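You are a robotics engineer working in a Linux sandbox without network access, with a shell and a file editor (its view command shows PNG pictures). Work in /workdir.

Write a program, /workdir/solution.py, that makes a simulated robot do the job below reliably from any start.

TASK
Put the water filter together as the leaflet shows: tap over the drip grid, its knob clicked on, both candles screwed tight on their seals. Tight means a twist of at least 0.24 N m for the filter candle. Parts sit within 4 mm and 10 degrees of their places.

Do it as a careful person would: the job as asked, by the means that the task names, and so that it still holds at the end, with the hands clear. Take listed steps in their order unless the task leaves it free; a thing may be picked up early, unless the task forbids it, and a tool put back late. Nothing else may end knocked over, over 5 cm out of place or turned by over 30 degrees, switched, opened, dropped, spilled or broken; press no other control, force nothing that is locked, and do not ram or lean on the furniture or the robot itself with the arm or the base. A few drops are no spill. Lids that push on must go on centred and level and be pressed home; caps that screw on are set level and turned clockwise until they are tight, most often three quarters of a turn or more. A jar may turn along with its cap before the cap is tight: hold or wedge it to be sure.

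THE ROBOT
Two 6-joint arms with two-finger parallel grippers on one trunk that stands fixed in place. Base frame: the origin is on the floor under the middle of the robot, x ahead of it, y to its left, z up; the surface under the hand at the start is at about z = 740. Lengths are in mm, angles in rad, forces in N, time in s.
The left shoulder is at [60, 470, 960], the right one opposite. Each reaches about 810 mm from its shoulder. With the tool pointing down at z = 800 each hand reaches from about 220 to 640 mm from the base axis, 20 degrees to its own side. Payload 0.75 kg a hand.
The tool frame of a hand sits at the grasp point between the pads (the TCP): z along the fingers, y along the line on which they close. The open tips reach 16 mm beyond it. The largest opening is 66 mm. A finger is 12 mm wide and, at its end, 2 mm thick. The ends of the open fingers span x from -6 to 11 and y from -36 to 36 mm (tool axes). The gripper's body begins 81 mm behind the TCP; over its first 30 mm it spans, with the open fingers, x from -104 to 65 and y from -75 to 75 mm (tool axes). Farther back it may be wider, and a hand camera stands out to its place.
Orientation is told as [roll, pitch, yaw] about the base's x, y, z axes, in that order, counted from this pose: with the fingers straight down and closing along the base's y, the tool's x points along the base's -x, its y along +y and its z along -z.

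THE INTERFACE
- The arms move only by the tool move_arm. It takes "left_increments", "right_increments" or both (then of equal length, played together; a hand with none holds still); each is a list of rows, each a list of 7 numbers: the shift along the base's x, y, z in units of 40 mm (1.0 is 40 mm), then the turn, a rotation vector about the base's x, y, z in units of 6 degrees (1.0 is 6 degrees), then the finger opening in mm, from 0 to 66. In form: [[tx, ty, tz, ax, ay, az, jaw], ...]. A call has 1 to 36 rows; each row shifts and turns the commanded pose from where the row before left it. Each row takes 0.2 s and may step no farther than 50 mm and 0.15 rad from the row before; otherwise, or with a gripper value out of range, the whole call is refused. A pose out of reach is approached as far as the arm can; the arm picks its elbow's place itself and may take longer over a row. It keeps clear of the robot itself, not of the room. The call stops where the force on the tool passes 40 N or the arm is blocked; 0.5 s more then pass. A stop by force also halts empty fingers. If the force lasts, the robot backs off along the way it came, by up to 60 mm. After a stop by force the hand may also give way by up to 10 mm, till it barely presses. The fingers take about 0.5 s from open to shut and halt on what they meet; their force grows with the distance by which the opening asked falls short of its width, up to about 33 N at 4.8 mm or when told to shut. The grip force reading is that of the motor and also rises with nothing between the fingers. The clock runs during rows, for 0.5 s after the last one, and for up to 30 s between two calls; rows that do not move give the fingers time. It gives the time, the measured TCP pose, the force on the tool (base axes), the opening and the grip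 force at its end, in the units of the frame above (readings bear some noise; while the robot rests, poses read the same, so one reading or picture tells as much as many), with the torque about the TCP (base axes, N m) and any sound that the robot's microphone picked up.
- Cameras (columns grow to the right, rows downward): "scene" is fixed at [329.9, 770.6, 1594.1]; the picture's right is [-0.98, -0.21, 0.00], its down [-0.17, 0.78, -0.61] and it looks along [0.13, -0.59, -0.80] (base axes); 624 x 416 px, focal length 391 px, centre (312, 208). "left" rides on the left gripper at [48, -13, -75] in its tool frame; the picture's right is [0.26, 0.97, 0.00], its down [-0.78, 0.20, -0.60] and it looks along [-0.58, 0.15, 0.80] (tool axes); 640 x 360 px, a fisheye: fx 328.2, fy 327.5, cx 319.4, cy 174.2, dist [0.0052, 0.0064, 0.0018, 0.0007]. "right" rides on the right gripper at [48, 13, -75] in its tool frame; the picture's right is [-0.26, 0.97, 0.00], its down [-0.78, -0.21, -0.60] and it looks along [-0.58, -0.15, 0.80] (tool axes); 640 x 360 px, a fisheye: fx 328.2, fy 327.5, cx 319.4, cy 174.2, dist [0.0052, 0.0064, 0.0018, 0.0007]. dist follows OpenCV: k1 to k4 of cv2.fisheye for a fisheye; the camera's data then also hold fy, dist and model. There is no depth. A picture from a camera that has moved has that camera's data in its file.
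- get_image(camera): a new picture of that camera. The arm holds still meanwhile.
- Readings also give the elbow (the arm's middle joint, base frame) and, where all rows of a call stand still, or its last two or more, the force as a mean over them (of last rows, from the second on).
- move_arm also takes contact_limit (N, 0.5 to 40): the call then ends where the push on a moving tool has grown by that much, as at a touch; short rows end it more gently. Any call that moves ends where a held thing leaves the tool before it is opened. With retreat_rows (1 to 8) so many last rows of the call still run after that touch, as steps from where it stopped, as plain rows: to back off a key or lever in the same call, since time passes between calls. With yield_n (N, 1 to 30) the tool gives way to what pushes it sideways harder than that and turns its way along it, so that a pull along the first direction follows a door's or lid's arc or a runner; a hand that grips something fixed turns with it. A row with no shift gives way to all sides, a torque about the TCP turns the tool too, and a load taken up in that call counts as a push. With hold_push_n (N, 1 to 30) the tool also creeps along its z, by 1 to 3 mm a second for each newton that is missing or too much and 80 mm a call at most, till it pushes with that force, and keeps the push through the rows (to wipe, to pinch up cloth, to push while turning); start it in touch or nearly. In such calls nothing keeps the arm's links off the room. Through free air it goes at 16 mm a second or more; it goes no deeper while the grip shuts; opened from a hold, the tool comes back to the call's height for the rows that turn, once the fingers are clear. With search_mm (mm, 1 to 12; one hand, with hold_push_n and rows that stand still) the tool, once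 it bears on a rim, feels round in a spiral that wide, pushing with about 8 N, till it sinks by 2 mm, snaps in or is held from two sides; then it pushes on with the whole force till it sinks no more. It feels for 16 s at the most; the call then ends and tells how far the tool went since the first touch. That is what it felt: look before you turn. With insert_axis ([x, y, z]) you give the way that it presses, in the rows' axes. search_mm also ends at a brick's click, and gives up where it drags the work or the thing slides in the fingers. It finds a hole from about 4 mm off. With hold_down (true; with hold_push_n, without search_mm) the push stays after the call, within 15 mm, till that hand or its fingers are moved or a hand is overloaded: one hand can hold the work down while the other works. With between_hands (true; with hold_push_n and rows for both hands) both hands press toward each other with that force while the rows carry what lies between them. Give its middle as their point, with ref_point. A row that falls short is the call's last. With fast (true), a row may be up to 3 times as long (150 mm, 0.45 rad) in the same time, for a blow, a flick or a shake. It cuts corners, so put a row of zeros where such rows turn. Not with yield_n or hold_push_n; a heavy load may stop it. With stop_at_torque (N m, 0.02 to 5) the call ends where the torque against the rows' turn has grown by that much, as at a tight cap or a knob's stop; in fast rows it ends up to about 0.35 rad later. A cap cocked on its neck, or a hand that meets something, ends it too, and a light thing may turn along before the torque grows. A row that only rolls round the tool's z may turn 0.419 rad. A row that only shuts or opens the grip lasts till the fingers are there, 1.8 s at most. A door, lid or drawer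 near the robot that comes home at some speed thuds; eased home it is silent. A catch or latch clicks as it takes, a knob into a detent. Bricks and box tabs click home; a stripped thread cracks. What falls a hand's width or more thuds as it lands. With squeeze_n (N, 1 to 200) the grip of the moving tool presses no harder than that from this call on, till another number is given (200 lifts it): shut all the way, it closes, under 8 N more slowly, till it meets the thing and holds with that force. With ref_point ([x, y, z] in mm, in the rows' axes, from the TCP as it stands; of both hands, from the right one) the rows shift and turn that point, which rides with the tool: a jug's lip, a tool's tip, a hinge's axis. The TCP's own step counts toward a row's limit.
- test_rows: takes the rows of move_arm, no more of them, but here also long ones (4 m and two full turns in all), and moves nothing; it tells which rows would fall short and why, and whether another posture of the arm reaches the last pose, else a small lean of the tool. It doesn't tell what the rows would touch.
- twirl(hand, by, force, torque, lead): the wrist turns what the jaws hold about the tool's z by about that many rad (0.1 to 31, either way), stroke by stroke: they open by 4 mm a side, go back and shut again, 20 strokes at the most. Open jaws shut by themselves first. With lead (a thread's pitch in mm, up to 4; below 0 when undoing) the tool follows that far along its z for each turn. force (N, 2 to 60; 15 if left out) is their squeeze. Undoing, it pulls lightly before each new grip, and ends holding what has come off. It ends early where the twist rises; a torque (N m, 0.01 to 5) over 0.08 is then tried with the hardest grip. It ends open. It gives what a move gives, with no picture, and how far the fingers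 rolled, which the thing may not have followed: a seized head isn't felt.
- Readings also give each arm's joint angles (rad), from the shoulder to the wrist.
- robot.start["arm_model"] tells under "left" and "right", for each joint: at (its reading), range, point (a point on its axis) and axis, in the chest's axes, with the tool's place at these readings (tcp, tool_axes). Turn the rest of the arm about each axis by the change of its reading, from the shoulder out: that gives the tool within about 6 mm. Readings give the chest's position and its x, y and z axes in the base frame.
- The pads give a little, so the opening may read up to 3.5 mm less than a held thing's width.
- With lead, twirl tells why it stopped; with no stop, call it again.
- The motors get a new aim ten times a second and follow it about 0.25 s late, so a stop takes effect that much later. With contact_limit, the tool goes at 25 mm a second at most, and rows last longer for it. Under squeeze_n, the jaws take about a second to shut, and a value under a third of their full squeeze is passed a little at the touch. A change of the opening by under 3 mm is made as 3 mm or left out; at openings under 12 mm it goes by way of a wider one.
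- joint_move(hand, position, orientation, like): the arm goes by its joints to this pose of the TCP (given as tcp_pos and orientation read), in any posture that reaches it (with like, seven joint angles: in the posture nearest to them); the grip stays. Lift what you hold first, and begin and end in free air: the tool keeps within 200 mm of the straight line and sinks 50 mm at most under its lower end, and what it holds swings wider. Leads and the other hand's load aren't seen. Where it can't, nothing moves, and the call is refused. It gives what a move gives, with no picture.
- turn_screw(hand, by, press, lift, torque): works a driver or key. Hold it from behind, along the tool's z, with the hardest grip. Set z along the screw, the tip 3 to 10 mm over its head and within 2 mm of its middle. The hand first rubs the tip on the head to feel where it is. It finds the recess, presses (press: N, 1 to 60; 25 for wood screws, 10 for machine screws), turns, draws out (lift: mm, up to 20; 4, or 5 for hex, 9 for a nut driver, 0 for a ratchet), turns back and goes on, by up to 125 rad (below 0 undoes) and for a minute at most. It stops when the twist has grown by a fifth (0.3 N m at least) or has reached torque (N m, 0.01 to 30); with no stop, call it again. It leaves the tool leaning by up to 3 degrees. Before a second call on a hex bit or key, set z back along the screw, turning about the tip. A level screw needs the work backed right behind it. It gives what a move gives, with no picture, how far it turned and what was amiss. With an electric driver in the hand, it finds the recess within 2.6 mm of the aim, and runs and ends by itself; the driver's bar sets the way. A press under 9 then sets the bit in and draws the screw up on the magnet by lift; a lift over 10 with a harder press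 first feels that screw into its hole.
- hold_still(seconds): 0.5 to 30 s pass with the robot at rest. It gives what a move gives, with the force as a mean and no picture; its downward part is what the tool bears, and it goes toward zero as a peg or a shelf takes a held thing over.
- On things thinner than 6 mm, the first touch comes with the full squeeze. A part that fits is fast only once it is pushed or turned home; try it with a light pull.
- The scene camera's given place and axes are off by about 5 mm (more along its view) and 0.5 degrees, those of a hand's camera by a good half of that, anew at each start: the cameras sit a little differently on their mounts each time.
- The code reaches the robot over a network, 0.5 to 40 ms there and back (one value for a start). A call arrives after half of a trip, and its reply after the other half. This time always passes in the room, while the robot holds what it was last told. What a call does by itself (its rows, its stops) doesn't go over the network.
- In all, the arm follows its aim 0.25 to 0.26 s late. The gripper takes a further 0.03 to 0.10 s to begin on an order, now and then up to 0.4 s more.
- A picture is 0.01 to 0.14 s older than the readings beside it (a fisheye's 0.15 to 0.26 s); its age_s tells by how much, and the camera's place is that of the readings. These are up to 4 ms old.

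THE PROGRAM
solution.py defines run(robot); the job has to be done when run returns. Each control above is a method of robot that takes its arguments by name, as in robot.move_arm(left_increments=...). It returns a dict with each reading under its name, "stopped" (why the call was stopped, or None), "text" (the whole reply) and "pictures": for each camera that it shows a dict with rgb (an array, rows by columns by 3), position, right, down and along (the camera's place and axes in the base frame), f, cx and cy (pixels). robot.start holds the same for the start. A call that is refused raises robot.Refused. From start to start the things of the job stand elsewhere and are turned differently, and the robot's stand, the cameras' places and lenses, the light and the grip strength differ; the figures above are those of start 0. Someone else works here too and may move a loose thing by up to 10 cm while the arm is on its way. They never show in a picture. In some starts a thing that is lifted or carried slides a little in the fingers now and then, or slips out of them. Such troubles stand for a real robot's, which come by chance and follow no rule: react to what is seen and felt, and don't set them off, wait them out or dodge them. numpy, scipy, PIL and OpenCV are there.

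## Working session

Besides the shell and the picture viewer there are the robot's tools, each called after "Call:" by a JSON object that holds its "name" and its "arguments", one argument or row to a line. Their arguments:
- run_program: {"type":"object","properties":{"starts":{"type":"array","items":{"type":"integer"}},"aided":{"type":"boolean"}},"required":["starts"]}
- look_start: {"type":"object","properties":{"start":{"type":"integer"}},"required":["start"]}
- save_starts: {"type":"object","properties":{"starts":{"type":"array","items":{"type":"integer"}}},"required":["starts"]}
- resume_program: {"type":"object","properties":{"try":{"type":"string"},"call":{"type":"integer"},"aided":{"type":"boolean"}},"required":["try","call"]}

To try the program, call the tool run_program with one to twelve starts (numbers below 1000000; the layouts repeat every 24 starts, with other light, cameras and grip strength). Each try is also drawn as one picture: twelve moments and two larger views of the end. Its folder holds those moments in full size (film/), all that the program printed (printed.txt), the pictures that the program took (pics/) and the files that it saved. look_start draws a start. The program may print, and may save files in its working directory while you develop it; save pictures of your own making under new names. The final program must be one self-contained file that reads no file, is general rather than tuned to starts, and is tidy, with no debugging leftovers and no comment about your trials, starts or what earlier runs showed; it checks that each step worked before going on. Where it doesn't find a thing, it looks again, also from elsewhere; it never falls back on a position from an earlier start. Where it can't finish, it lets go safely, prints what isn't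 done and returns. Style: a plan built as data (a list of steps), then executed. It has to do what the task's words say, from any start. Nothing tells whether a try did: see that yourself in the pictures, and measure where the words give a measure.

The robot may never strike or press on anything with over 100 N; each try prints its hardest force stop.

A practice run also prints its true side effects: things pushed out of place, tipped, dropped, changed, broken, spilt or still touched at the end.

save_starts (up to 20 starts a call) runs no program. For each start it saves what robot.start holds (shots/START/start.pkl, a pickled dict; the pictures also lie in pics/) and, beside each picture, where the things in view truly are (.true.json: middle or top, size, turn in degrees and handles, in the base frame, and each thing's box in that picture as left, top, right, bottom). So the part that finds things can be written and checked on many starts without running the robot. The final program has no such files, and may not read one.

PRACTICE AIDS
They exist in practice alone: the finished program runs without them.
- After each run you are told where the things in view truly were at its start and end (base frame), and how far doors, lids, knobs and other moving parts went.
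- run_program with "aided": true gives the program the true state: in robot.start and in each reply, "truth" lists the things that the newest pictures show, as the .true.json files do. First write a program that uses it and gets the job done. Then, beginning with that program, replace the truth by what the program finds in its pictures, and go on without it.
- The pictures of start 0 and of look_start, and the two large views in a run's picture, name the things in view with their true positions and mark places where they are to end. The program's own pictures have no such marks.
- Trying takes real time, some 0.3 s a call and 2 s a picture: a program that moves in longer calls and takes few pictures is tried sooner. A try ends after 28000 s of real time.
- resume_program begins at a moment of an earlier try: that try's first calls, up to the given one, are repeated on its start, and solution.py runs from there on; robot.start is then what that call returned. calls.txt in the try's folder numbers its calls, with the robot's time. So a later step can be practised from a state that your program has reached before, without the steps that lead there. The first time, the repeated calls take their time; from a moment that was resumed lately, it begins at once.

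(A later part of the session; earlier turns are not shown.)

```bash
cd /workdir && cat dev/harness.py dev/x3.py dev/r.py dev/show.sh dev/mv.py dev/dbt.py; ls runs 2>/dev/null | tail -20; ls
```

```text
# ======== dev harness
import pickle, time, os, traceback
exec(open('/workdir/dev/util.py').read())
LOG=open('dev.txt','w'); T0=time.time(); LOG.write(time.ctime()+' cpus %d\n'%os.cpu_count())
def log(*a):
    LOG.write(f'{time.time()-T0:4.0f} #{Rec.n} '+' '.join(str(x) for x in a)+'\n'); LOG.flush()
class Rec:
    n=0; truth=None
    def __init__(s,r): s.r=r; s.start=r.start; s.Refused=r.Refused; s.calls=[]; Rec.truth=r.start.get('truth'); Rec.pic=r.start.get('pictures',{}).get('scene')
    def __getattr__(s,name):
        def f(**k):
            o=getattr(s.r,name)(**k); Rec.n+=1; Rec.last=o
            if name=='get_image': Rec.truth=o.get('truth'); Rec.pic=o['pictures'][k['camera']]
            s.calls.append((name,k,{a:b for a,b in o.items() if a not in('pictures','truth')}))
            extra=[l for l in o.get('text','').split('\n') if not l.startswith(('stops so far','left_','right_','clock','chest','left joints','right joints')) and l.strip()] if name!='get_image' else []
            if extra: log('   TEXT',name,' | '.join(extra)[:400])
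            return o
        return f
NF=[0]
_fit=World.fit
def fit(self,view,parts=None):
    NF[0]+=1; before={p:self.pose(p) for p in self.parts}; c0=self.frame(view.camera)[0]; v0=dict(self.value)
    snap=dict(value=dict(self.value),index=dict(self.index),cov=self.cov.astype(np.float64),holder=dict(self.holder),arms={h:(a.q,a.sense,a.width) for h,a in self.arms.items()},pic=Rec.pic,camera=view.camera,parts=parts,truth=Rec.truth)
    enc=lambda v:('P',v.p,v.R) if isinstance(v,Pose) else v
    snap['value']={k:enc(v) for k,v in snap['value'].items()}
    os.makedirs('snap',exist_ok=True); pickle.dump(snap,open(f'snap/{NF[0]}.pkl','wb'))
    seen=_fit(self,view); d=c0.to(view.pose); tr=truth_things(Rec.truth or []); out=[]
    for p,x in seen.items():
        P=self.pose(p); e=''; c=[t for k,t in tr if k==kind_of(p)]
        if c:
            t=min(c,key=lambda t:np.linalg.norm(t.p-P.p)); h=HEIGHT[kind_of(p)]/2; ee=P.out([0,0,h])-t.out([0,0,h]); e=' e%.1f,%.1f,%.1f'%tuple(ee)
            if p in('stand','tap tank'): e+=' y%.1f'%np.degrees(wrap(P.yaw-t.yaw))
            if t.true_tilt or P.tilt>0.015: e+=' t%.1f/%d'%(np.degrees(P.tilt),t.true_tilt)
        mv=np.linalg.norm(v0[p].p-self.value[p].p)
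        if self.holder[p] or mv>0.4 or (x.match<0.4 and x.samples>15) or P.p[2]>745 or p=='stand': out.append(f"{p}{'*' if self.holder[p] else ''}:{x.samples:.0f}/{x.match:.2f}{f'/a{x.aside:.0f}' if x.aside else ''} m{mv:.1f}{e}")
    log(f'  look{NF[0]}',view.camera[0],np.round(d[:3],1),np.round(d[3:]*1e3),'; '.join(out))
    return seen
World.fit=fit
_follow=Arm.follow
def follow(self,path,wrench=None,learn=0):
    r=_follow(self,path,wrench,learn); a=chain(self.hand,path[-1]).tool; d=a.to(chain(self.hand,self.q).tool)
    log('  mv',self.hand[0],len(path),np.round(a.p).astype(int),'err',np.round(d[:3],1),np.round((self.q-path[-1])*1e3).astype(int),'F',np.round(self.force).astype(int),'w',self.width,'push' if wrench is not None else '',r[:70])
    return r
Arm.follow=follow
def traced(cls,*names):
    for n in names:
        def w(f,n=n):
            def g(self,*a,**k):
                log(n.upper(),*[(np.round(x.p).astype(int) if isinstance(x,Pose) else x) for x in a]); return f(self,*a,**k)
            return g
        if hasattr(cls,n): setattr(cls,n,w(getattr(cls,n)))
def seed_truth(W,truth):
    T={}
    for k,p in truth_things(truth):
        n=k if k not in('seal','candle') else k+(' 2' if k+' 1' in T else ' 1'); T[n]=p; W.put_down(n,p,1.0)
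def enc(v):
    if isinstance(v,Pose): return {'__P':(v.p,v.R)}
    if isinstance(v,dict): return {k:enc(x) for k,x in v.items()}
    if isinstance(v,list): return [enc(x) for x in v]
    return v
def dec(v):
    if isinstance(v,dict): return Pose(*v['__P']) if '__P' in v else {k:dec(x) for k,x in v.items()}
    if isinstance(v,list): return [dec(x) for x in v]
    return v
SKIP=('first_sight','robot','arms','world','space','room','partner')
def save_state(s,tag=''):
    os.makedirs('state',exist_ok=True); f=lambda o:enc({k:v for k,v in o.__dict__.items() if k not in SKIP})
    pickle.dump(dict(job=f(s),world=f(s.world),arms={h:f(a) for h,a in s.arms.items()},nf=NF[0],room={k:(tuple(v) if k=='table' else v) for k,v in f(s.room).items()}),open(f'state/{Rec.n}.pkl','wb')); log('=== STATE',Rec.n,tag)
def load_state(cls,r,run,call):
    d=pickle.load(open(f'/workdir/runs/{run}/state/{call}.pkl','rb')); s=cls.__new__(cls); s.__dict__.update(dec(d['job'])); s.robot=r; s.arms={}
    for h,a in d['arms'].items(): A=Arm.__new__(Arm); A.__dict__.update(dec(a)); A.robot=r; s.arms[h]=A
    for h,A in s.arms.items(): A.partner=s.arms[other_than(h)]; A.__dict__.setdefault('aim_known',True)
    W=World.__new__(World); W.__dict__.update(dec(d['world'])); W.robot=r; W.arms=s.arms; s.world=W; s.space=Space(W); s.room=Room(W,s.space); s.room.__dict__.update(dec(d['room'])); s.room.table=Table(*s.room.table); Rec.n=call; NF[0]=d['nf']
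    return s
def tr_dump(*kinds):
    for t in Rec.truth or []:
        if NAMES.get(t['name']) in kinds: log('   TRUE',t['name'],t['centre'],t['yaw'],t['tilt'],t['foot_top_z'])

_search=search
def search(charts,wanted,known,allowed):
    t=time.time(); F=_search(charts,wanted,known,allowed); log('SEARCH',round(allowed.floor),len(charts),f'{time.time()-t:.0f}s',wanted if len(wanted)<5 else '','; '.join(f'{f.kind} {f.score:.2f} {f.pose.p[:2].round()} {f.pose.yaw:.2f}' for f in F)); return F
traced(Job,'pick','insert','lower','leave','drag','set_down','take_rim','twist','tighten','empty_hands','stand_down','rummage','study','found_in_seat')
_seek=Job.seek
def seek(s,parts,charts=()):
    if parts: log('SEEK',parts); tr_dump(*[kind_of(p) for p in parts])
    return _seek(s,parts,charts)
Job.seek=seek
_fault=Job.fault
def fault(s,part):
    f=_fault(s,part); P=s.world.pose(part)
    if f<8: log('FAULT',part,'%.2f'%f,np.round(s.misfit(part),1),'tilt %.3f'%P.tilt,'yaw %.1f'%np.degrees(wrap(P.yaw-s.world.pose('stand').yaw))); tr_dump(kind_of(part),kind_of(SEATS[part].on))
    return f
Job.fault=fault
_lower=Job.lower
def lower(s,part,facing):
    log('offered',np.round(s.misfit(part),1)); _lower(s,part,facing); log('lowered',np.round(s.misfit(part),1))
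Job.lower=lower
_roll=Arm.roll
def roll(s,a):
    r=_roll(s,a); log('  roll %.2f q6 %.3f lag %.0f T'%(a,s.q[5],1000*(joints_for(s.hand,s.aim)[5]-s.q[5])),s.torque,s.reading.p,s.width,r); return r
Arm.roll=roll
_print=print
def print(*a): log('PRINT',*a); _print(*a)
def go(s,first=0,last=99):
    try:
        for k,step in list(enumerate(PLAN))[first:last]:
            log('STEP',k,step.text,'clock',Rec.last['clock'] if Rec.n and hasattr(Rec,'last') and 'clock' in Rec.last else '')
            if s.carry_out(step): s.stand_down(); print('Not done from',step.text); break
            save_state(s,f'before step {k+1}')
            if k==0: log('table',s.room.table)
        s.world.take('scene'); tr_dump(*SHAPES)
    except Exception: log(traceback.format_exc()); _print('CRASH')
def run(robot):
    go(Job(Rec(robot)))
#!/bin/bash
# show.sh [run] [regex to drop]
d=$(ls -d /workdir/runs/${1:-*}* | tail -1); echo $d
sed 's/np.float64//g; s/\(\.[0-9][0-9]\)[0-9][0-9][0-9]*/\1/g' $d/dev.txt | grep -v '^ \[' | grep -v 'TEXT [a-z_]* stops so far: [0-9]*, the hardest at [0-9]* N$' | grep -Ev "${2:-zzzz}" | cut -c1-${3:-230}
# moves of loose things between pictures that the robot did not make
import pickle,glob,sys,re,numpy as np
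exec(open('/workdir/dev/util.py').read())
for run in sys.argv[1:]:
  for d in sorted(glob.glob(f'/workdir/runs/{run}*')):
    ctx={}; cur=''; prev=''
    for l in open(d+'/dev.txt'):
        m=re.search(r'#\d+ (PICK|SET_DOWN|DRAG|INSERT|STEP|LOWER|TIGHTEN|STUDY|SEEK|TAKE_RIM|STEADY)(.{0,22})',l)
        if m: cur=m[1]+m[2]
        m=re.search(r'look(\d+)',l)
        if m: ctx[int(m[1])]=cur
    last={}; touched=set(); out=[]
    for n in sorted(ctx):
        D=pickle.load(open(f'{d}/snap/{n}.pkl','rb')); T={}
        for t in D['truth'] or []:
            if t['name'] in NAMES: T.setdefault(NAMES[t['name']],[]).append(np.array(t['centre']))
        held={p.rstrip(' 12') for p,h in D['holder'].items() if h}
        for k,cs in T.items():
            for c in cs:
                old=last.get(k,[])
                if old and len(old)>=len(cs) and min(np.linalg.norm(c-o) for o in old)>20 and k not in held|touched and not('DRAG' in ctx[n] and k in('stand','grid')) and n>10: out.append(f'{k} {min(np.linalg.norm(c-o) for o in old):.0f}mm @look{n} [{ctx[n]}]')
            if len(cs)>=len(last.get(k,[])): last[k]=cs; touched.discard(k)
        touched|=held
    print(d[-12:],'; '.join(out))
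import re,glob,sys,numpy as np
T,F=[],[]
for run in sys.argv[1:]:
  for d in sorted(glob.glob(f'/workdir/runs/{run}*')):
    for l in open(d+'/dev.txt'):
        m=re.search(r'look(\d+) (\w+) \[.*?\] \[.*?\] (.*)',l)
        if not m: continue
        for it in m[3].split('; '):
            x=re.match(r'([a-z 12]+?)(\*?):(\d+)/([\d.]+)\S* m[\d.]+ e([-\d.]+),([-\d.]+),([-\d.]+)',it)
            if not x or x[2]: continue
            n,ma,e=int(x[3]),float(x[4]),np.array([float(x[i]) for i in (5,6,7)])
            if n>15 and np.linalg.norm(e)>22: T.append((ma,n,x[1],d[-12:],m[1],m[2]))
            elif n>20 and ma<0.2 and np.linalg.norm(e)<14: F.append((ma,n,x[1],d[-12:],m[1],m[2],'*' in l))
print('false',len(F))
for f in sorted(F): print(f)
print('true',len(T),np.percentile([t[0] for t in T],[10,50,75,90,97]))
for t in sorted(T)[-22:]: print(t)
025_start122
025_start123
025_start124
025_start127
025_start128
027_start124
028_start120
029_start120
030_start200
030_start201
030_start202
030_start203
030_start204
030_start205
030_start206
030_start207
030_start208
030_start209
030_start210
030_start211
__pycache__
dev
pics
runs
shots
solution.py
src
start0
```

```bash
cd /workdir && python3 dev/mv.py 024 025 030 2>&1 | tail -40; cat src/f_find.py; df -h /workdir | tail -1
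```

```text
/024_start10 
/024_start11 
/024_start12 
/024_start13 
/024_start14 cage 65mm @look25 [PICK cage Grasp(hand='righ]
/024_start15 
/024_start16 
/024_start18 candle 72mm @look25 [PICK cage Grasp(hand='righ]
025_start113 seal 81mm @look28 [PICK seal 2 Grasp(hand='ri]
025_start116 
025_start117 
025_start118 
025_start119 candle 73mm @look115 [PICK candle 2 Grasp(hand=']
025_start120 
025_start121 
025_start122 candle 90mm @look22 [PICK candle 2 Grasp(hand=']
025_start123 
025_start124 
025_start127 
025_start128 lid 58mm @look25 [PICK candle 2 Grasp(hand=']
030_start200 seal 73mm @look30 [PICK seal 2 Grasp(hand='ri]
030_start201 
030_start202 
030_start203 candle 79mm @look24 [PICK candle 2 Grasp(hand=']
030_start204 
030_start205 tap tank 57mm @look30 [PICK seal 1 Grasp(hand='le]
030_start206 lid 76mm @look20 [SET_DOWN candle tank [541 -25 ]; candle 62320mm @look81 [PICK lid Grasp(hand='right]
030_start207 cage 95mm @look12 [PICK grid Grasp(hand='left]
030_start208 
030_start209 candle 59mm @look91 [PICK candle 1 Grasp(hand=']
030_start210 
030_start211 


# ---------------------------------------------------------------- finding the parts and the table

# A level ring of a part, at a height and a place in its frame, that shows a colour ("not ..." for any other).
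Mark = namedtuple("Mark", "colour z inner outer at", defaults=((0, 0),))
MARKS = {
    "stand": [Mark("blue", 68, 60, 90), Mark("blue", 60, 0, 50), Mark("not blue", 68, 102, 112),
              Mark("blue", 12, 0, 29, (TAP, 0)), Mark("not blue", 10, 0, 8, (TAP + 52, 0)),
              Mark("not blue", 10, 0, 8, (TAP + 20, 50)), Mark("not blue", 10, 0, 8, (TAP + 20, -50))],
    "grid": [Mark("pale", 17, 18, 28), Mark("not pale", 12, 40, 48)],
    "tap tank": [Mark("ice", 60, 0, 75), Mark("not ice", 60, 125, 135), Mark("tinted", 38, 0, 9, (TAP, 0)),
                 Mark("not tinted", 36, 0, 8, (TAP + 34, 0)), Mark("not tinted", 36, 0, 8, (TAP + 14, 36)),
                 Mark("not tinted", 36, 0, 8, (TAP + 14, -36))],
    "knob": [Mark("red", 13, 0, 10), Mark("not red", 9, 22, 28)],
    "cage": [Mark("pale", 32, 8, 27), Mark("pale", 60, 0, 5), Mark("not pale", 32, 38, 46)],
    "dish": [Mark("blue", 22, 45, 86), Mark("not blue", 8, 0, 13), Mark("not blue", 25, 100, 110)],
    "cartridge": [Mark("dark", 48, 0, 24), Mark("not dark", 35, 42, 50)],
    "candle tank": [Mark("stud", 27, 0, 5, (STUD, 0)), Mark("not blue", 27, 15, 24, (STUD, 0)),
                    Mark("stud", 27, 0, 5, (-STUD, 0)), Mark("not blue", 27, 15, 24, (-STUD, 0)), Mark("not ice", 40, 0, 70)],
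    "seal": [Mark("red", 7, 10, 16), Mark("not red", 5, 23, 29)],
    "candle": [Mark("pale", 62, 0, 20), Mark("not pale", 62, 34, 42)],
    "lid": [Mark("blue", 14, 60, 87), Mark("blue", 10, 0, 11), Mark("not blue", 13, 97, 107)],
}
CELL = 3.0
SEARCH_X, SEARCH_Y = np.meshgrid(np.arange(130, 880, CELL), np.arange(-700, 1000, CELL), indexing="ij")

Find = namedtuple("Find", "score kind pose")
Ground = namedtuple("Ground", "floor cells")
Table = namedtuple("Table", "front right left")


def ramp(x, a, b):
    return np.clip((x - a) / (b - a), 0, 1)


class Chart:
    """A picture's colours, measured against the wood of the table and laid out on level planes."""

    def __init__(self, view):
        self.view = view
        log = np.log(view.rgb + 6)
        tones = np.dstack([log[..., 0] - log[..., 1], log[..., 2] - log[..., 1], log[..., 1]])
        middle = (abs(SEARCH_X - 540) < 220) & (abs(SEARCH_Y - 150) < 550)
        uv, free = self.plane(0)
        wood = view.sample(tones, uv)[middle & free]
        wood = wood[(wood[:, 0] > 0.03) & (wood[:, 0] < 0.4) & (wood[:, 1] < -0.2)]
        red, blue, light = np.moveaxis(tones - (np.median(wood, 0) if len(wood) > 200 else [0.13, -0.3, 4.9]), 2, 0)
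        tinted = ramp(blue, 0.09, 0.16) * ramp(blue, 0.55, 0.42) * ramp(red, 0.05, 0)
        colours = {
            "blue": ramp(blue, 0.38, 0.52) * ramp(red, -0.15, -0.28), "stud": ramp(blue, 0.2, 0.45) * ramp(red, -0.1, -0.24),
            "red": ramp(red, 0.1, 0.26), "tinted": tinted, "pale": tinted * ramp(light, -0.35, -0.08),
            "ice": tinted * ramp(red, -0.1, -0.16) * ramp(light, -0.8, -0.55),
            "dark": ramp(light, -0.6, -0.9) * ramp(blue, 0.55, 0.42),
            "wood": ramp(abs(blue), 0.15, 0.09) * ramp(abs(red), 0.1, 0.06) * ramp(light, -0.7, -0.45)}
        self.colours = {name: (255 * share).astype(np.uint8) for name, share in colours.items()}

    def plane(self, z):
        """The pixels of a level plane's cells, and which of them can be seen."""
        uv = self.view.pixels(np.dstack([SEARCH_X, SEARCH_Y, np.full_like(SEARCH_X, TABLE + z)]))
        return uv, self.view.sample(self.view.free, uv, 0) > 0

    def shows(self, mark, floor):
        """For each cell, how much of this mark is seen round it."""
        uv, free = self.plane(floor + mark.z)
        colour = self.view.sample(self.colours[mark.colour.split()[-1]], uv) / 255
        colour = np.where(free, 1 - colour, 0.8) if mark.colour.startswith("not") else np.where(free, colour, 0.3)
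        n = int(mark.outer / CELL)
        r = CELL * np.hypot(*np.mgrid[-n:n + 1, -n:n + 1])
        ring = ((r >= mark.inner) & (r <= mark.outer)).astype(np.float32)
        return cv2.filter2D(colour.astype(np.float32), -1, ring / ring.sum())

    def guesses(self, kind, ground, count):
        """The likeliest places for a kind of part, by its colours alone."""
        floor, allowed = ground
        layers = [(np.array(mark.at) / CELL, np.log(np.maximum(self.shows(mark, floor), 0.01))) for mark in MARKS[kind]]
        yaws = np.arange(72) * np.pi / 36 if any(at.any() for at, _ in layers) else [0.0]
        best, best_yaw = np.full(allowed.shape, -np.inf), np.zeros(allowed.shape)
        for yaw in yaws:
            total = sum(np.roll(layer, np.round(-about_z(yaw)[:2, :2] @ at).astype(int), (0, 1)) for at, layer in layers)
            best_yaw, best = np.where(total > best, yaw, best_yaw), np.maximum(best, total)
        best = np.where(allowed, np.exp(best / np.sqrt(len(layers) + 2)), 0)
        for _ in range(count):
            i = np.unravel_index(best.argmax(), best.shape)
            if best[i] < 0.42:
                return
            yield best[i], Pose([SEARCH_X[i], SEARCH_Y[i], TABLE + floor], about_z(best_yaw[i]))
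            best[np.hypot(SEARCH_X - SEARCH_X[i], SEARCH_Y - SEARCH_Y[i]) < 12 + RADIUS[kind] / 3] = 0

    def table_votes(self):
        """Which cells of the table's plane are seen as wood (1), as something else (-1) or not at all (0)."""
        uv, free = self.plane(0)
        return np.where(self.view.sample(self.colours["wood"], uv) > 127, 1, -1) * free


def table_from(votes):
    """The front, right and left edges of the table, from the votes of several pictures."""
    wood, seen = np.any(np.array(votes) > 0, axis=0), np.any(np.array(votes) != 0, axis=0)

    def edge(axis, band, places, start, step):
        count, share = (np.compress(band, a, axis).sum(axis) for a in (seen, wood))
        i = np.abs(places - start).argmin()
        while 0 < i < len(places) - 1 and count[i] > 12 and share[i] > 0.45 * count[i]:
            i += step
        return float(places[i - step])

    xs, ys = SEARCH_X[:, 0], SEARCH_Y[0]
    return Table(edge(1, abs(ys - 150) < 500, xs, 340, -1),
                 edge(0, abs(xs - 560) < 240, ys, -330, -1), edge(0, abs(xs - 560) < 240, ys, 600, 1))


def discs(part, pose):
    """Middles and radii of the discs that a part covers on the table."""
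    return [(pose.out([*s.at, 0])[:2], max(c[0] for c in s.profile)) for s in SHAPES[kind_of(part)]]


def gaps_to(points, others):
    """The distance from each point on the table to the nearest of these discs."""
    return np.min([np.linalg.norm(points - middle, axis=-1) - radius for middle, radius in others] +
                  [np.full(points.shape[:-1], 999.0)], axis=0)


def try_out(view, kind, pose, bodies):
    """How well the edges of a part are seen near a guessed pose, and the pose at which they fit."""
    for doubt in (6.0, 1.5):
        cov = spread(doubt, doubt / 6, doubt / 1000, doubt / 70)
        term = edge_term(view, bodies + [(SHAPES[kind], pose)], len(bodies), np.eye(6), cov)
        if term is None:
            return UNSEEN, pose
        shift = best_shift(term, cov)
        pose, seen = pose.moved(shift[:3], shift[3:]), edge_equations(term, shift, 0.8)[2]
    return seen, pose


def finds_of(charts, kind, ground, bodies, count):
    """Places where a part of this kind may be, each judged by all the pictures that show it."""
    guesses, finds = [], []
    for look, guess in sorted((g for chart in charts for g in chart.guesses(kind, ground, count)), key=lambda g: -g[0]):
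        if len(guesses) < count + 2 and all(np.linalg.norm(g.to(guess) * [1, 1, 1, 0, 0, 60]) > 14 for g in guesses):
            guesses.append(guess)
            trials = [try_out(chart.view, kind, guess, bodies) for chart in charts]
            agreed = [seen.samples * seen.match for seen, _ in trials]
            score = np.sqrt(look) * sum(agreed) / (sum(seen.samples for seen, _ in trials) + 6)
            finds.append(Find(score, kind, trials[np.argmax(agreed)][1]))
    return finds


def search(charts, wanted, known, ground):
    """Finds as many parts of each kind as are wanted, upright on this ground and beside the known parts."""
    known, chosen = list(known), []
    for group in ([k for k in wanted if RADIUS[k] > 50], [k for k in wanted if RADIUS[k] <= 50]):
        bodies = [(SHAPES[kind], pose) for kind, pose in known]
        taken = [disc for kind, pose in known if pose.p[2] > TABLE + ground.floor - 2 for disc in discs(kind, pose)]
        room = gaps_to(np.dstack([SEARCH_X, SEARCH_Y]), taken)
        free = lambda kind: Ground(ground.floor, ground.cells & (room > RADIUS[kind] - 12))
        finds = [find for kind in sorted(set(group)) for find in
                 finds_of(charts, kind, free(kind), bodies, 3 + 2 * group.count(kind))]
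        spots = []
        for find in sorted((f for f in finds if f.score > 0.42), key=lambda f: -f.score):
            near = lambda f: np.linalg.norm(f.pose.p - find.pose.p) < RADIUS[f.kind] + RADIUS[find.kind] - 12
            spot = next((spot for spot in spots if near(next(iter(spot.values())))), None)
            spots.append({find.kind: find}) if spot is None else spot.setdefault(find.kind, find)
        scores = np.array([[spot[kind].score if kind in spot else 0 for spot in spots] for kind in group])
        pairs = zip(*linear_sum_assignment(scores.reshape(len(group), len(spots)), maximize=True))
        chosen += [spots[j][group[i]] for i, j in pairs if group[i] in spots[j]]
        known += [(find.kind, find.pose) for find in chosen]
    return chosen
/dev/vda        252G  8.8G   73G  11% /
```

```bash
cd /workdir && dev/show.sh 030_start206 '  mv ' 260 | sed -n '1,140p'
```

```text
/workdir/runs/030_start206
Sun Dec 27 20:03:17 2026 cpus 2
   0 #0   look1 s [0. 0. 0.] [0. 0. 0.] 
   0 #0 STEP 0 find the parts clock 
   6 #3   look2 s [0. 0. 0.] [0. 0. 0.] 
   8 #3 SEARCH 0 2 2s ['stand', 'dish', 'lid'] stand 0.57 [593. 282.] -3.10; dish 0.59 [369. 596.] -0.00; lid 0.59 [ 364. -160.] 0.00
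   8 #3   look3 s [-0.2  0.3  2.6] [ 1. -1. -0.] stand:81/0.60 m2.0 e-0.6,-10.9,-0.0 y-0.5; dish:81/0.62 m1.9 e-2.6,-7.3,-0.0; lid:8/0.87 m2.5 e-0.5,-15.8,0.0
  17 #5   look4 left [0.1 0.1 3.8] [-53.  41.  -6.] dish:146/0.62 m8.2 e1.1,0.0,-0.0; stand:112/0.64/a30 m11.4 e3.3,-0.2,0.0 y-0.6; lid:31/0.58 m12.0 e4.1,-4.7,-0.0
  22 #7   look5 left [-0.3  3.8 -2.5] [ 1. -1.  1.] stand:284/0.55/a33 m0.9 e3.0,-1.1,0.0 y-0.6; dish:58/0.58 m0.9 e1.4,-0.8,-0.0
  28 #9   look6 left [-1.1 -0.8 -1.1] [-2.  3. -3.] stand:52/0.68/a36 m0.8 e2.3,-0.7,0.0 y-0.8
  37 #13   look7 right [ 3.1 -3.1  5.3] [-9. 26. -4.] stand:213/0.64/a39 m2.5 e0.6,1.0,-0.0 y-0.9; lid:107/0.81 m6.5 e-2.0,0.9,0.0; dish:76/0.46 m2.5 e0.1,1.6,-0.0
  43 #15   look8 right [-0.2 -2.7 -0.9] [-2. -0.  2.] lid:32/0.86 m1.2 e-1.0,1.5,0.0
  48 #17   look9 right [ 0.5  0.1 -1.3] [-4.  3. -2.] 
  50 #18   look10 s [0.1 0.4 1.3] [ 0.  1. -0.] stand:85/0.57/a7 m0.1 e0.7,1.9,-0.0 y-0.8
 224 #18 SEARCH 0 7 173s  stand 0.57 [598. 289.] -3.10; tap tank 0.53 [628. 494.] -3.14; dish 0.60 [374. 601.] -0.00; candle tank 0.57 [620.  65.] 1.47; lid 0.76 [ 364. -145.] 0.00; grid 0.73 [352. 232.] 0.00; knob 0.64 [394. 314.] -0.00; cage 0.66 [399. 438.]
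 224 #18 === STATE 18 before step 1
 224 #18 table Table(front=238.0, right=-403.0, left=908.0)
 224 #18 STEP 1 lay the drip grid in the tray clock 
 239 #19   look11 s [ 1.7 -1.1  0.7] [ 0. -0. -1.] tap tank:114/0.58/a18 m2.1 e2.4,0.6,-0.0 y0.2; candle tank:84/0.68/a17 m2.7 e2.1,-0.3,-0.0; dish:84/0.62 m2.0 e1.1,0.9,-0.1; stand:84/0.58/a8 m2.0 e2.0,0.5,0.0 y-0.8; cartridge:22/0.66 m1.2 e2.6,1.0,-0.0; cand
 239 #19 INSERT grid
 243 #21 PICK grid Grasp(hand='left', bearing=4.18, side=1, lean=0)
 252 #23   look12 left [ 1.5 -1.3  0.4] [2. 2. 1.] grid:119/0.72 m2.0 e1.4,-0.3,-0.0; candle 1:71/0.71 m1.5 e0.9,0.0,0.0; stand:66/0.65/a33 m1.0 e2.7,-0.3,0.0 y-0.7; knob:64/0.65 m0.9 e1.4,0.1,-0.1; seal 2:29/0.80 m2.4 e1.0,0.3,-0.0; cage:6/0.74 m0.6 e1.0,-0.4
 262 #29   look13 left [0.1 0.3 0.7] [1. 1. 1.] grid*:137/0.76 m0.7 e1.9,1.0,-0.0; stand:56/0.69/a26 m0.0 e2.7,-0.3,0.1 y-0.6
 269 #31   look14 left [-0.2 -0.1 -0.5] [ 1.  3. -2.] grid*:166/0.73 m0.2 e1.4,0.4,0.0; stand:150/0.43/a74 m0.6 e2.0,-0.3,0.2 y-0.6; candle 1:42/0.52 m0.5 e0.9,0.5,-0.0; cage:35/0.72 m1.1 e2.2,-0.6,0.0; tap tank:25/0.70/a35 m0.5 e2.4,-0.3,0.0 y0.1; cartridge:9
 274 #33   look15 left [-0.2 -0.1 -0.2] [-1.  1. -0.] grid*:165/0.79 m0.1 e1.4,-0.0,0.1 t0.3/1; stand:150/0.46/a84 m0.1 e2.0,-0.3,0.2 y-0.6
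 278 #36 offered [ 0.1 11.7]
 278 #36 LOWER grid [[ 0.87 -0.5   0.  ]
 280 #37 lowered [0.7 4.3]
 280 #37 LEAVE grid
 282 #39 STUDY grid left
 287 #40   look16 left [-0.8 -0.3 -0.3] [ 0. -1. -2.] stand:303/0.51/a93 m0.2 e1.8,-0.2,0.2 y-0.5; grid:128/0.80 m0.8 e1.2,-0.2,-0.7
 287 #40 FAULT grid 0.10 [ 0.4 -0.7] tilt 0.001 yaw -152.5
 287 #40    TRUE filter stand [561.0, 289.0, 776.0] -87.0 0 [740.0, 812.0]
 287 #40    TRUE drip grid [467.0, 285.0, 755.0] 121.0 0 [746.0, 764.0]
 287 #40 === STATE 40 before step 2
 287 #40 STEP 2 draw the stand within reach of both hands clock 
 291 #41   look17 s [ 0.1 -0.  -0.1] [ 0. -0. -0.] stand:63/0.59/a12 m0.2 e1.6,-0.3,0.2 y-0.5; seal 1:20/0.58 m2.1 e0.3,1.1,0.0; grid:9/0.63 m0.3 e0.9,-0.2,-0.0
 299 #41 PICK candle tank Grasp(hand='left', bearing=3.40, side=1, lean=0.52)
 306 #43   look18 left [-0.2 -0.2  0.5] [-4.  0.  0.] candle tank:197/0.65/a32 m0.6 e1.7,-0.2,0.0
 317 #50   look19 left [-0.1  0.3  0. ] [-1. -0. -1.] lid:163/0.56 m0.4 e0.1,-1.0,-0.0; candle tank*:137/0.50/a27 m1.9 e1.7,-0.0,0.5
 317 #50 SET_DOWN candle tank [541 -25 740]
 327 #55   look20 left [0.9 0.3 0.4] [-0. -2.  1.] candle tank:192/0.71/a36 m1.0 e1.6,-1.1,0.0; lid:126/0.07 m0.1 e10.2,74.0,-0.0
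 338 #57 PICK candle tank Grasp(hand='right', bearing=2.87, side=-1, lean=0.26)
 343 #59   look21 right [-0.6  3.  -1.5] [-1.  3. -2.] candle tank:178/0.65/a38 m0.5 e1.2,-0.8,0.0; tap tank:148/0.33 m0.1 e2.3,-0.4,0.0 y0.1; stand:126/0.67 m0.1 e1.8,-0.3,0.3 y-0.5; candle 1:67/0.74 m0.7 e1.3,-0.2,-0.1; seal 2:53/0.83 m0.5 e1.2,0.4,0.0
 352 #65   look22 right [-0.2  0.2  0.1] [0. 0. 0.] candle tank*:145/0.67/a65 m3.8 e1.3,-0.1,-0.8 t1.0/1; tap tank:21/0.11 m0.0 e2.3,-0.4,0.0 y0.1; stand:17/0.59 m0.0 e1.8,-0.3,0.3 y-0.5
 352 #65 SET_DOWN candle tank [ 571 -250  740]
 367 #70   look23 right [-0.7 -0.3 -0.7] [-4.  3.  3.] candle tank:176/0.67/a42 m1.6 e0.9,0.1,-0.0; lid:130/0.06 m0.2 e10.3,74.4,0.0; stand:71/0.63 m0.1 e1.9,-0.3,0.3 y-0.5; tap tank:19/0.21 m0.1 e2.4,-0.4,0.0 y0.1
 379 #72 PICK cage Grasp(hand='left', bearing=4.45, side=1, lean=0)
 383 #74   look24 left [-1.2 -0.6 -0.6] [-1.  3. -2.] cage:140/0.71 m0.6 e2.2,-0.3,0.0; stand:104/0.66/a33 m0.1 e1.9,-0.2,0.3 y-0.5; grid:12/0.60 m0.3 e1.1,-0.0,0.1
 393 #80   look25 left [-0.1 -0.6  0.3] [-1. -1. -1.] cage*:118/0.72 m0.6 e2.3,-0.4,-0.5; stand:80/0.73/a47 m0.1 e1.9,-0.1,0.3 y-0.6; grid:18/0.77 m0.5 e1.1,0.5,-0.0
 393 #80 SET_DOWN cage [283   2 740]
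 407 #85   look26 left [-0.  0.  0.] [ 1. -2.  0.] cage:141/0.74 m1.5 e1.3,0.3,0.1; lid:59/0.01 m0.1 e10.3,74.4,0.0; stand:58/0.67 m0.2 e1.8,-0.3,0.3 y-0.6; seal 1:19/0.79 m0.4 e1.0,0.7,0.0
 417 #87 PICK cage Grasp(hand='right', bearing=5.49, side=1, lean=0)
 423 #89   look27 right [-0.   1.8  1.1] [ 6. -1.  4.] cage:130/0.71 m0.5 e0.8,0.5,0.0; lid:118/0.05 m0.4 e10.3,74.8,0.0; stand:43/0.69/a13 m0.1 e1.8,-0.2,0.3 y-0.5; grid:14/0.79 m0.2 e1.1,0.1,-0.1
 434 #96   look28 right [-0.5  0.6  0.8] [ 3. -1.  2.] cage*:110/0.72 m1.3 e1.4,0.6,-0.8; lid:109/0.06 m0.0 e10.4,74.9,0.0; stand:10/0.86 m0.0 e1.8,-0.2,0.3 y-0.5
 434 #96 SET_DOWN cage [ 343 -343  740]
 448 #101   look29 right [-0.3  0.3 -0.1] [-1.  2.  4.] cage:132/0.68 m2.1 e0.2,0.2,-0.0; candle tank:55/0.65/a17 m0.5 e1.5,-0.3,-0.0; lid:30/0.03 m0.3 e10.6,74.9,0.0; candle 2:17/0.29 m0.4 e0.9,-0.5,-0.1
 460 #103 PICK candle 1 Grasp(hand='left', bearing=3.66, side=1, lean=0)
 468 #105   look30 left [-0.4 -0.4 -0.6] [-1. -1.  0.] candle 1:117/0.69 m0.6 e1.0,-0.4,0.0; stand:100/0.63 m0.1 e2.0,-0.2,0.3 y-0.5; lid:28/0.01 m0.0 e10.6,74.9,0.0
 478 #110   look31 left [-0.4 -0.  -0.1] [0. 1. 0.] candle 1*:145/0.74 m1.4 e0.7,0.5,1.1; stand:72/0.72 m0.0 e2.1,-0.2,0.3 y-0.5; lid:22/0.08 m0.0 e10.6,74.8,0.0
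 478 #110 SET_DOWN candle 1 [282   1 740]
 492 #115   look32 left [ 0.1  0.1 -0.2] [ 0. -1. -1.] lid:162/0.06 m0.1 e10.5,74.8,0.0; candle 1:118/0.67 m0.9 e1.5,0.1,0.1
 505 #117 PICK candle 1 Grasp(hand='right', bearing=5.49, side=1, lean=0)
 513 #119   look33 right [-0.1  0.7  0.2] [ 2. -0.  1.] lid:122/0.06 m0.1 e10.6,74.9,0.0; stand:95/0.69/a37 m0.1 e2.0,-0.2,0.3 y-0.4; grid:32/0.77 m0.4 e1.4,-0.2,-0.2
 522 #125   look34 right [-0.4  0.5  0.9] [ 2. -1.  2.] candle 1*:140/0.73 m1.2 e1.5,1.1,0.6; lid:103/0.07 m0.0 e10.5,75.0,0.0; stand:62/0.73/a30 m0.0 e2.1,-0.2,0.3 y-0.4; grid:26/0.80 m0.1 e1.4,-0.3,-0.3
 522 #125 SET_DOWN candle 1 [ 447 -359  740]
 540 #131   look35 right [-0.2  0.5 -1.2] [-2.  1.  3.] candle 1:109/0.74 m2.4 e0.0,-0.1,0.1; lid:41/0.09 m0.3 e10.8,74.9,0.0
 546 #131 PICK candle 2 Grasp(hand='right', bearing=5.49, side=1, lean=0.52)
 556 #133   look36 right [-0.9  0.8 -2. ] [-2.  4.  2.] candle 2:45/0.68 m0.4 e0.7,-0.2,-0.1; stand:14/0.81 m0.0 e2.2,-0.1,0.4 y-0.4
 566 #139   look37 right [-0.5  0.3 -0.3] [-0.  1.  1.] candle 2*:91/0.51 m0.7 e-0.2,-0.5,0.2; candle tank:53/0.36 m0.1 e1.7,-0.3,0.0; stand:6/0.68 m0.0 e2.2,-0.1,0.4 y-0.4
 566 #139 SET_DOWN candle 2 [ 282 -284  740]
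 591 #145   look38 right [ 1.7 -1.  -0.3] [-3.  1. -1.] lid:185/0.07 m1.3 e5.1,69.9,0.0; candle 2:39/0.28 m14.8 e-5.4,4.3,-7.0 t0.0/21; stand:15/0.77 m0.6 e2.6,0.3,0.4 y-0.3
 592 #145   look39 right [-0.  -0.1 -0.2] [-0. -0. -1.] lid:184/0.06 m0.0 e5.1,69.9,0.0; candle 2:39/0.46 m1.0 e-5.1,5.3,-6.9 t0.0/21; stand:15/0.79 m0.0 e2.6,0.3,0.4 y-0.3
 611 #147 PICK seal 1 Grasp(hand='left', bearing=3.66, side=1, lean=0)
 617 #149   look40 left [-0.2 -0.1 -0.4] [-0.  0. -1.] seal 1:132/0.75 m0.6 e1.5,0.3,-0.0; lid:93/0.03 m0.0 e5.1,69.9,0.0
 626 #155   look41 left [-0. -0.  0.] [ 0. -0.  0.] seal 1*:131/0.70 m1.2 e2.6,-0.9,-1.0; lid:64/0.03 m0.0 e5.1,69.9,0.0
 626 #155 SET_DOWN seal 1 [274  98 740]
 637 #160   look42 left [ 0.5  0.3 -0.1] [ 1. -1.  1.] seal 1:119/0.76 m0.9 e3.0,-0.6,0.0; lid:69/0.05 m0.1 e5.1,69.9,0.0; stand:32/0.74 m0.1 e2.5,0.2,0.3 y-0.3
 646 #160 PICK seal 2 Grasp(hand='left', bearing=3.66, side=1, lean=0)
 654 #162   look43 left [ 0.2  0.2 -0.3] [ 1. -0.  1.] stand:108/0.57/a45 m0.1 e2.5,0.1,0.3 y-0.3; lid:34/0.04 m0.0 e5.1,69.9,0.0; grid:12/0.72 m0.1 e1.8,-0.1,-0.2
 664 #167   look44 left [ 0.5 -0.5  0.5] [-2. -2.  1.] seal 2*:129/0.70 m1.2 e4.1,-1.2,-0.2 t1.0/0; stand:111/0.57/a23 m0.1 e2.5,0.1,0.3 y-0.4
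 664 #167 SET_DOWN seal 2 [274  -7 740]
 677 #172   look45 left [ 0.   0.1 -0.6] [1. 0. 0.] lid:149/0.07 m0.1 e5.1,69.8,0.0; seal 2:122/0.75 m1.7 e2.3,-1.0,0.0
 692 #174 PICK seal 2 Grasp(hand='right', bearing=6.02, side=1, lean=0.13)
 698 #176   look46 right [-0.4  0.8  0.9] [ 3. -2.  4.] seal 2:128/0.78 m1.3 e3.2,0.0,0.1; stand:63/0.68/a42 m0.0 e2.5,0.0,0.4 y-0.4; lid:36/0.00 m0.0 e5.1,69.8,0.0; grid:21/0.74 m0.0 e1.9,-0.1,-0.3
 707 #181   look47 right [0.1 0.6 0.9] [ 3. -1.  1.] seal 2*:126/0.69 m1.3 e3.6,2.0,-1.7; lid:35/0.00 m0.0 e5.2,69.8,0.0; stand:41/0.72/a31 m0.0 e2.5,0.0,0.4 y-0.4
 707 #181 SET_DOWN seal 2 [ 514 -367  740]
 725 #187   look48 right [-0.2 -0.8 -0.9] [-1.  2. -1.] seal 2:121/0.79 m2.1 e2.3,0.1,0.0; candle 1:85/0.15 m0.2 e6.1,-0.1,0.0
 736 #189 PICK lid Grasp(hand='left', bearing=3.66, side=1, lean=0.52)
 744 #192   look49 left [ 0.7 -0.3  1. ] [-3. -2.  0.] lid:134/0.07 m0.1 e5.4,69.8,-0.0; candle 2:94/0.06 m0.1 e-4.7,5.1,-6.9 t0.0/21; candle 1:41/0.42 m0.8 e5.4,-0.3,0.0
 745 #192   look50 left [ 0.1 -0.1 -0.1] [ 0. -0. -0.] lid:134/0.07 m0.0 e5.4,69.8,-0.0; candle 2:94/0.07 m0.0 e-4.7,5.1,-6.9 t0.0/21
 745 #192 PRINT Trouble in 'draw the stand within reach of both hands': the lid is not where it was
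 745 #192 EMPTY_HANDS
 757 #200   look51 s [-0.2 -0.4  0.5] [ 1. -0. -0.] stand:79/0.58 m0.0 e2.6,0.1,0.4 y-0.4; grid:5/0.76 m0.0 e2.0,-0.1,-0.2
 757 #200 SEEK ['candle 2', 'lid']
 757 #200    TRUE filter lid [363.0, -216.0, 762.0] 97.0 0 [740.0, 785.0]
 757 #200    TRUE filter candle [441.0, -360.0, 776.0] 84.0 0 [740.0, 812.0]
 757 #200    TRUE filter candle [276.0, -285.0, 783.0] 136.0 21 [738.0, 828.0]
 762 #202   look52 right [ 0.3 -0.4  0.2] [ 0. -1. -2.] stand:52/0.59/a13 m0.0 e2.6,0.1,0.4 y-0.4; grid:15/0.75 m0.0 e2.0,-0.1,-0.2
 765 #203   look53 s [-0.1 -0.1  0.1] [ 0. -0. -0.] stand:79/0.58 m0.0 e2.6,0.1,0.4 y-0.4; grid:5/0.76 m0.0 e2.0,-0.1,-0.3
 769 #203 SEARCH 0 2 3s ['candle', 'lid'] lid 0.65 [ 366. -215.] -0.00
 775 #205   look54 right [ 0.4 -0.2  0.3] [ 1. -2.  0.] lid:136/0.75 m0.7 e2.9,0.6,-0.0; stand:127/0.65/a22 m0.1 e2.6,0.2,0.4 y-0.4; candle 1:60/0.59 m0.4 e4.4,-0.2,0.0; grid:19/0.72 m0.0 e2.0,-0.0,-0.3
 778 #206   look55 s [-0.1 -0.   0.1] [ 0. -0. -0.] stand:79/0.58 m0.0 e2.6,0.2,0.4 y-0.4; grid:5/0.75 m0.0 e2.0,-0.0,-0.3
 780 #206 SEARCH 0 4 2s ['candle'] 
 793 #210   look56 left [ 0.3 -0.1 -0.4] [ 1.  1. -1.] stand:128/0.63/a28 m0.0 e2.6,0.2,0.4 y-0.4; grid:22/0.78 m0.1 e1.9,-0.1,-0.3
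 796 #211   look57 s [-0.   0.1  0. ] [-0.  0.  0.] stand:92/0.60/a12 m0.0 e2.6,0.2,0.4 y-0.4; grid:10/0.64 m0.0 e1.9,-0.1,-0.3
 800 #211 SEARCH 0 6 4s ['candle'] 
 808 #213   look58 left [ 0.5 -0.6 -0.1] [-3. -2. -1.] stand:288/0.54/a19 m0.0 e2.6,0.1,0.3 y-0.4; grid:28/0.62 m0.0 e1.9,-0.0,-0.3
 810 #214   look59 s [0.1 0.  0.1] [0. 0. 0.] stand:88/0.59/a13 m0.0 e2.6,0.1,0.3 y-0.4; grid:10/0.66 m0.0 e1.9,-0.0,-0.3
 814 #214 SEARCH 0 7 3s ['candle'] 
 820 #216   look60 left [0.2 0.1 0.1] [-0. -2.  3.] stand:57/0.72/a33 m0.0 e2.6,0.1,0.4 y-0.4; grid:23/0.73 m0.0 e1.9,-0.0,-0.3
 823 #217   look61 s [0.  0.  0.1] [ 0.  0. -0.] stand:92/0.58/a11 m0.0 e2.6,0.1,0.4 y-0.4; grid:10/0.65 m0.0 e1.9,-0.0,-0.3
 829 #217 SEARCH 0 7 5s ['candle'] 
 841 #221   look62 right [ 0.3 -0.3  0.8] [ 1. -1.  0.] stand:212/0.64/a27 m0.0 e2.6,0.1,0.3 y-0.4; grid:24/0.72 m0.0 e1.9,-0.0,-0.3
 845 #222   look63 s [-0. -0.  0.] [ 0. -0. -0.] stand:81/0.58 m0.0 e2.6,0.1,0.3 y-0.4; grid:5/0.76 m0.0 e1.9,-0.0,-0.3
 848 #222 SEARCH 0 7 3s ['candle'] 
 855 #224   look64 right [ 0.7 -0.3 -1. ] [-1.  0. -0.] 
 859 #225   look65 s [-0. -0.  0.] [ 0. -0. -0.] stand:81/0.58 m0.0 e2.6,0.1,0.3 y-0.4; grid:5/0.77 m0.0 e1.9,-0.0,-0.4
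 863 #225 SEARCH 0 7 4s ['candle'] 
 870 #227   look66 right [ 0.4 -0.2 -0.1] [-2. -0.  0.] 
 874 #228   look67 s [-0. -0.  0.] [ 0. -0. -0.] stand:81/0.58 m0.0 e2.6,0.1,0.3 y-0.4; grid:5/0.76 m0.0 e1.9,-0.0,-0.4
 878 #228 SEARCH 0 7 4s ['candle'] 
 890 #232   look68 left [ 0.4 -0.1  0.9] [-4. -3.  2.] stand:127/0.56/a36 m0.0 e2.6,0.1,0.3 y-0.4; tap tank:94/0.39/a23 m0.1 e2.2,0.0,0.2 y0.2; grid:34/0.62 m0.0 e1.9,-0.1,-0.4
 894 #233   look69 s [0. 0. 0.] [-0.  0.  0.] stand:92/0.59/a13 m0.0 e2.6,0.1,0.3 y-0.4; grid:10/0.64 m0.0 e1.9,-0.1,-0.4
 899 #233 SEARCH 0 7 4s ['candle'] 
 905 #235   look70 left [ 0.7  0.2 -0.4] [-1. -2.  1.] stand:219/0.50 m0.0 e2.5,0.1,0.4 y-0.4
 909 #236   look71 s [0.  0.  0.1] [0. 0. 0.] stand:92/0.59/a13 m0.0 e2.5,0.1,0.4 y-0.4; grid:10/0.64 m0.0 e1.8,-0.0,-0.4
 914 #236 SEARCH 0 7 6s ['candle'] 
 921 #238   look72 left [-0.2 -0.1 -0.2] [-0.  0. -0.] stand:60/0.55 m0.0 e2.5,0.1,0.4 y-0.4
 923 #239   look73 s [0. 0. 0.] [0. 0. 0.] stand:84/0.60/a13 m0.0 e2.5,0.1,0.4 y-0.4; grid:10/0.65 m0.0 e1.8,-0.0,-0.4
 926 #239 SEARCH 0 7 2s ['candle'] 
 935 #243   look74 right [ 0.2 -0.3  0.7] [ 1. -1. -1.] stand:210/0.63/a28 m0.0 e2.5,0.1,0.4 y-0.4; grid:24/0.69 m0.0 e1.8,-0.0,-0.4
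 939 #244   look75 s [-0. -0.  0.] [ 0. -0. -0.] stand:81/0.58 m0.0 e2.5,0.1,0.4 y-0.4; grid:5/0.76 m0.0 e1.8,-0.0,-0.4
 942 #244 SEARCH 0 7 3s ['candle'] 
 949 #246   look76 right [ 0.5 -0.5 -1.4] [-3.  2. -1.] stand:91/0.67 m0.0 e2.5,0.1,0.4 y-0.4; tap tank:20/0.31 m0.0 e2.2,0.0,0.3 y0.2
 951 #247   look77 s [-0.  0.  0.] [ 0. -0. -0.] stand:81/0.58 m0.0 e2.5,0.1,0.4 y-0.4; grid:5/0.76 m0.0 e1.8,-0.0,-0.4
 956 #247 SEARCH 0 7 4s ['candle'] 
 963 #249   look78 right [ 0.2 -0.5 -0.3] [-3.  1. -0.] stand:62/0.59/a11 m0.0 e2.5,0.1,0.4 y-0.4; grid:14/0.70 m0.0 e1.8,-0.0,-0.4
 967 #250   look79 s [-0.  0.  0.] [ 0. -0. -0.] stand:81/0.58 m0.0 e2.5,0.1,0.4 y-0.4; grid:5/0.76 m0.0 e1.8,-0.0,-0.4
 971 #250 SEARCH 0 7 4s ['candle'] candle 0.48 [ 287. -276.] -0.00
```

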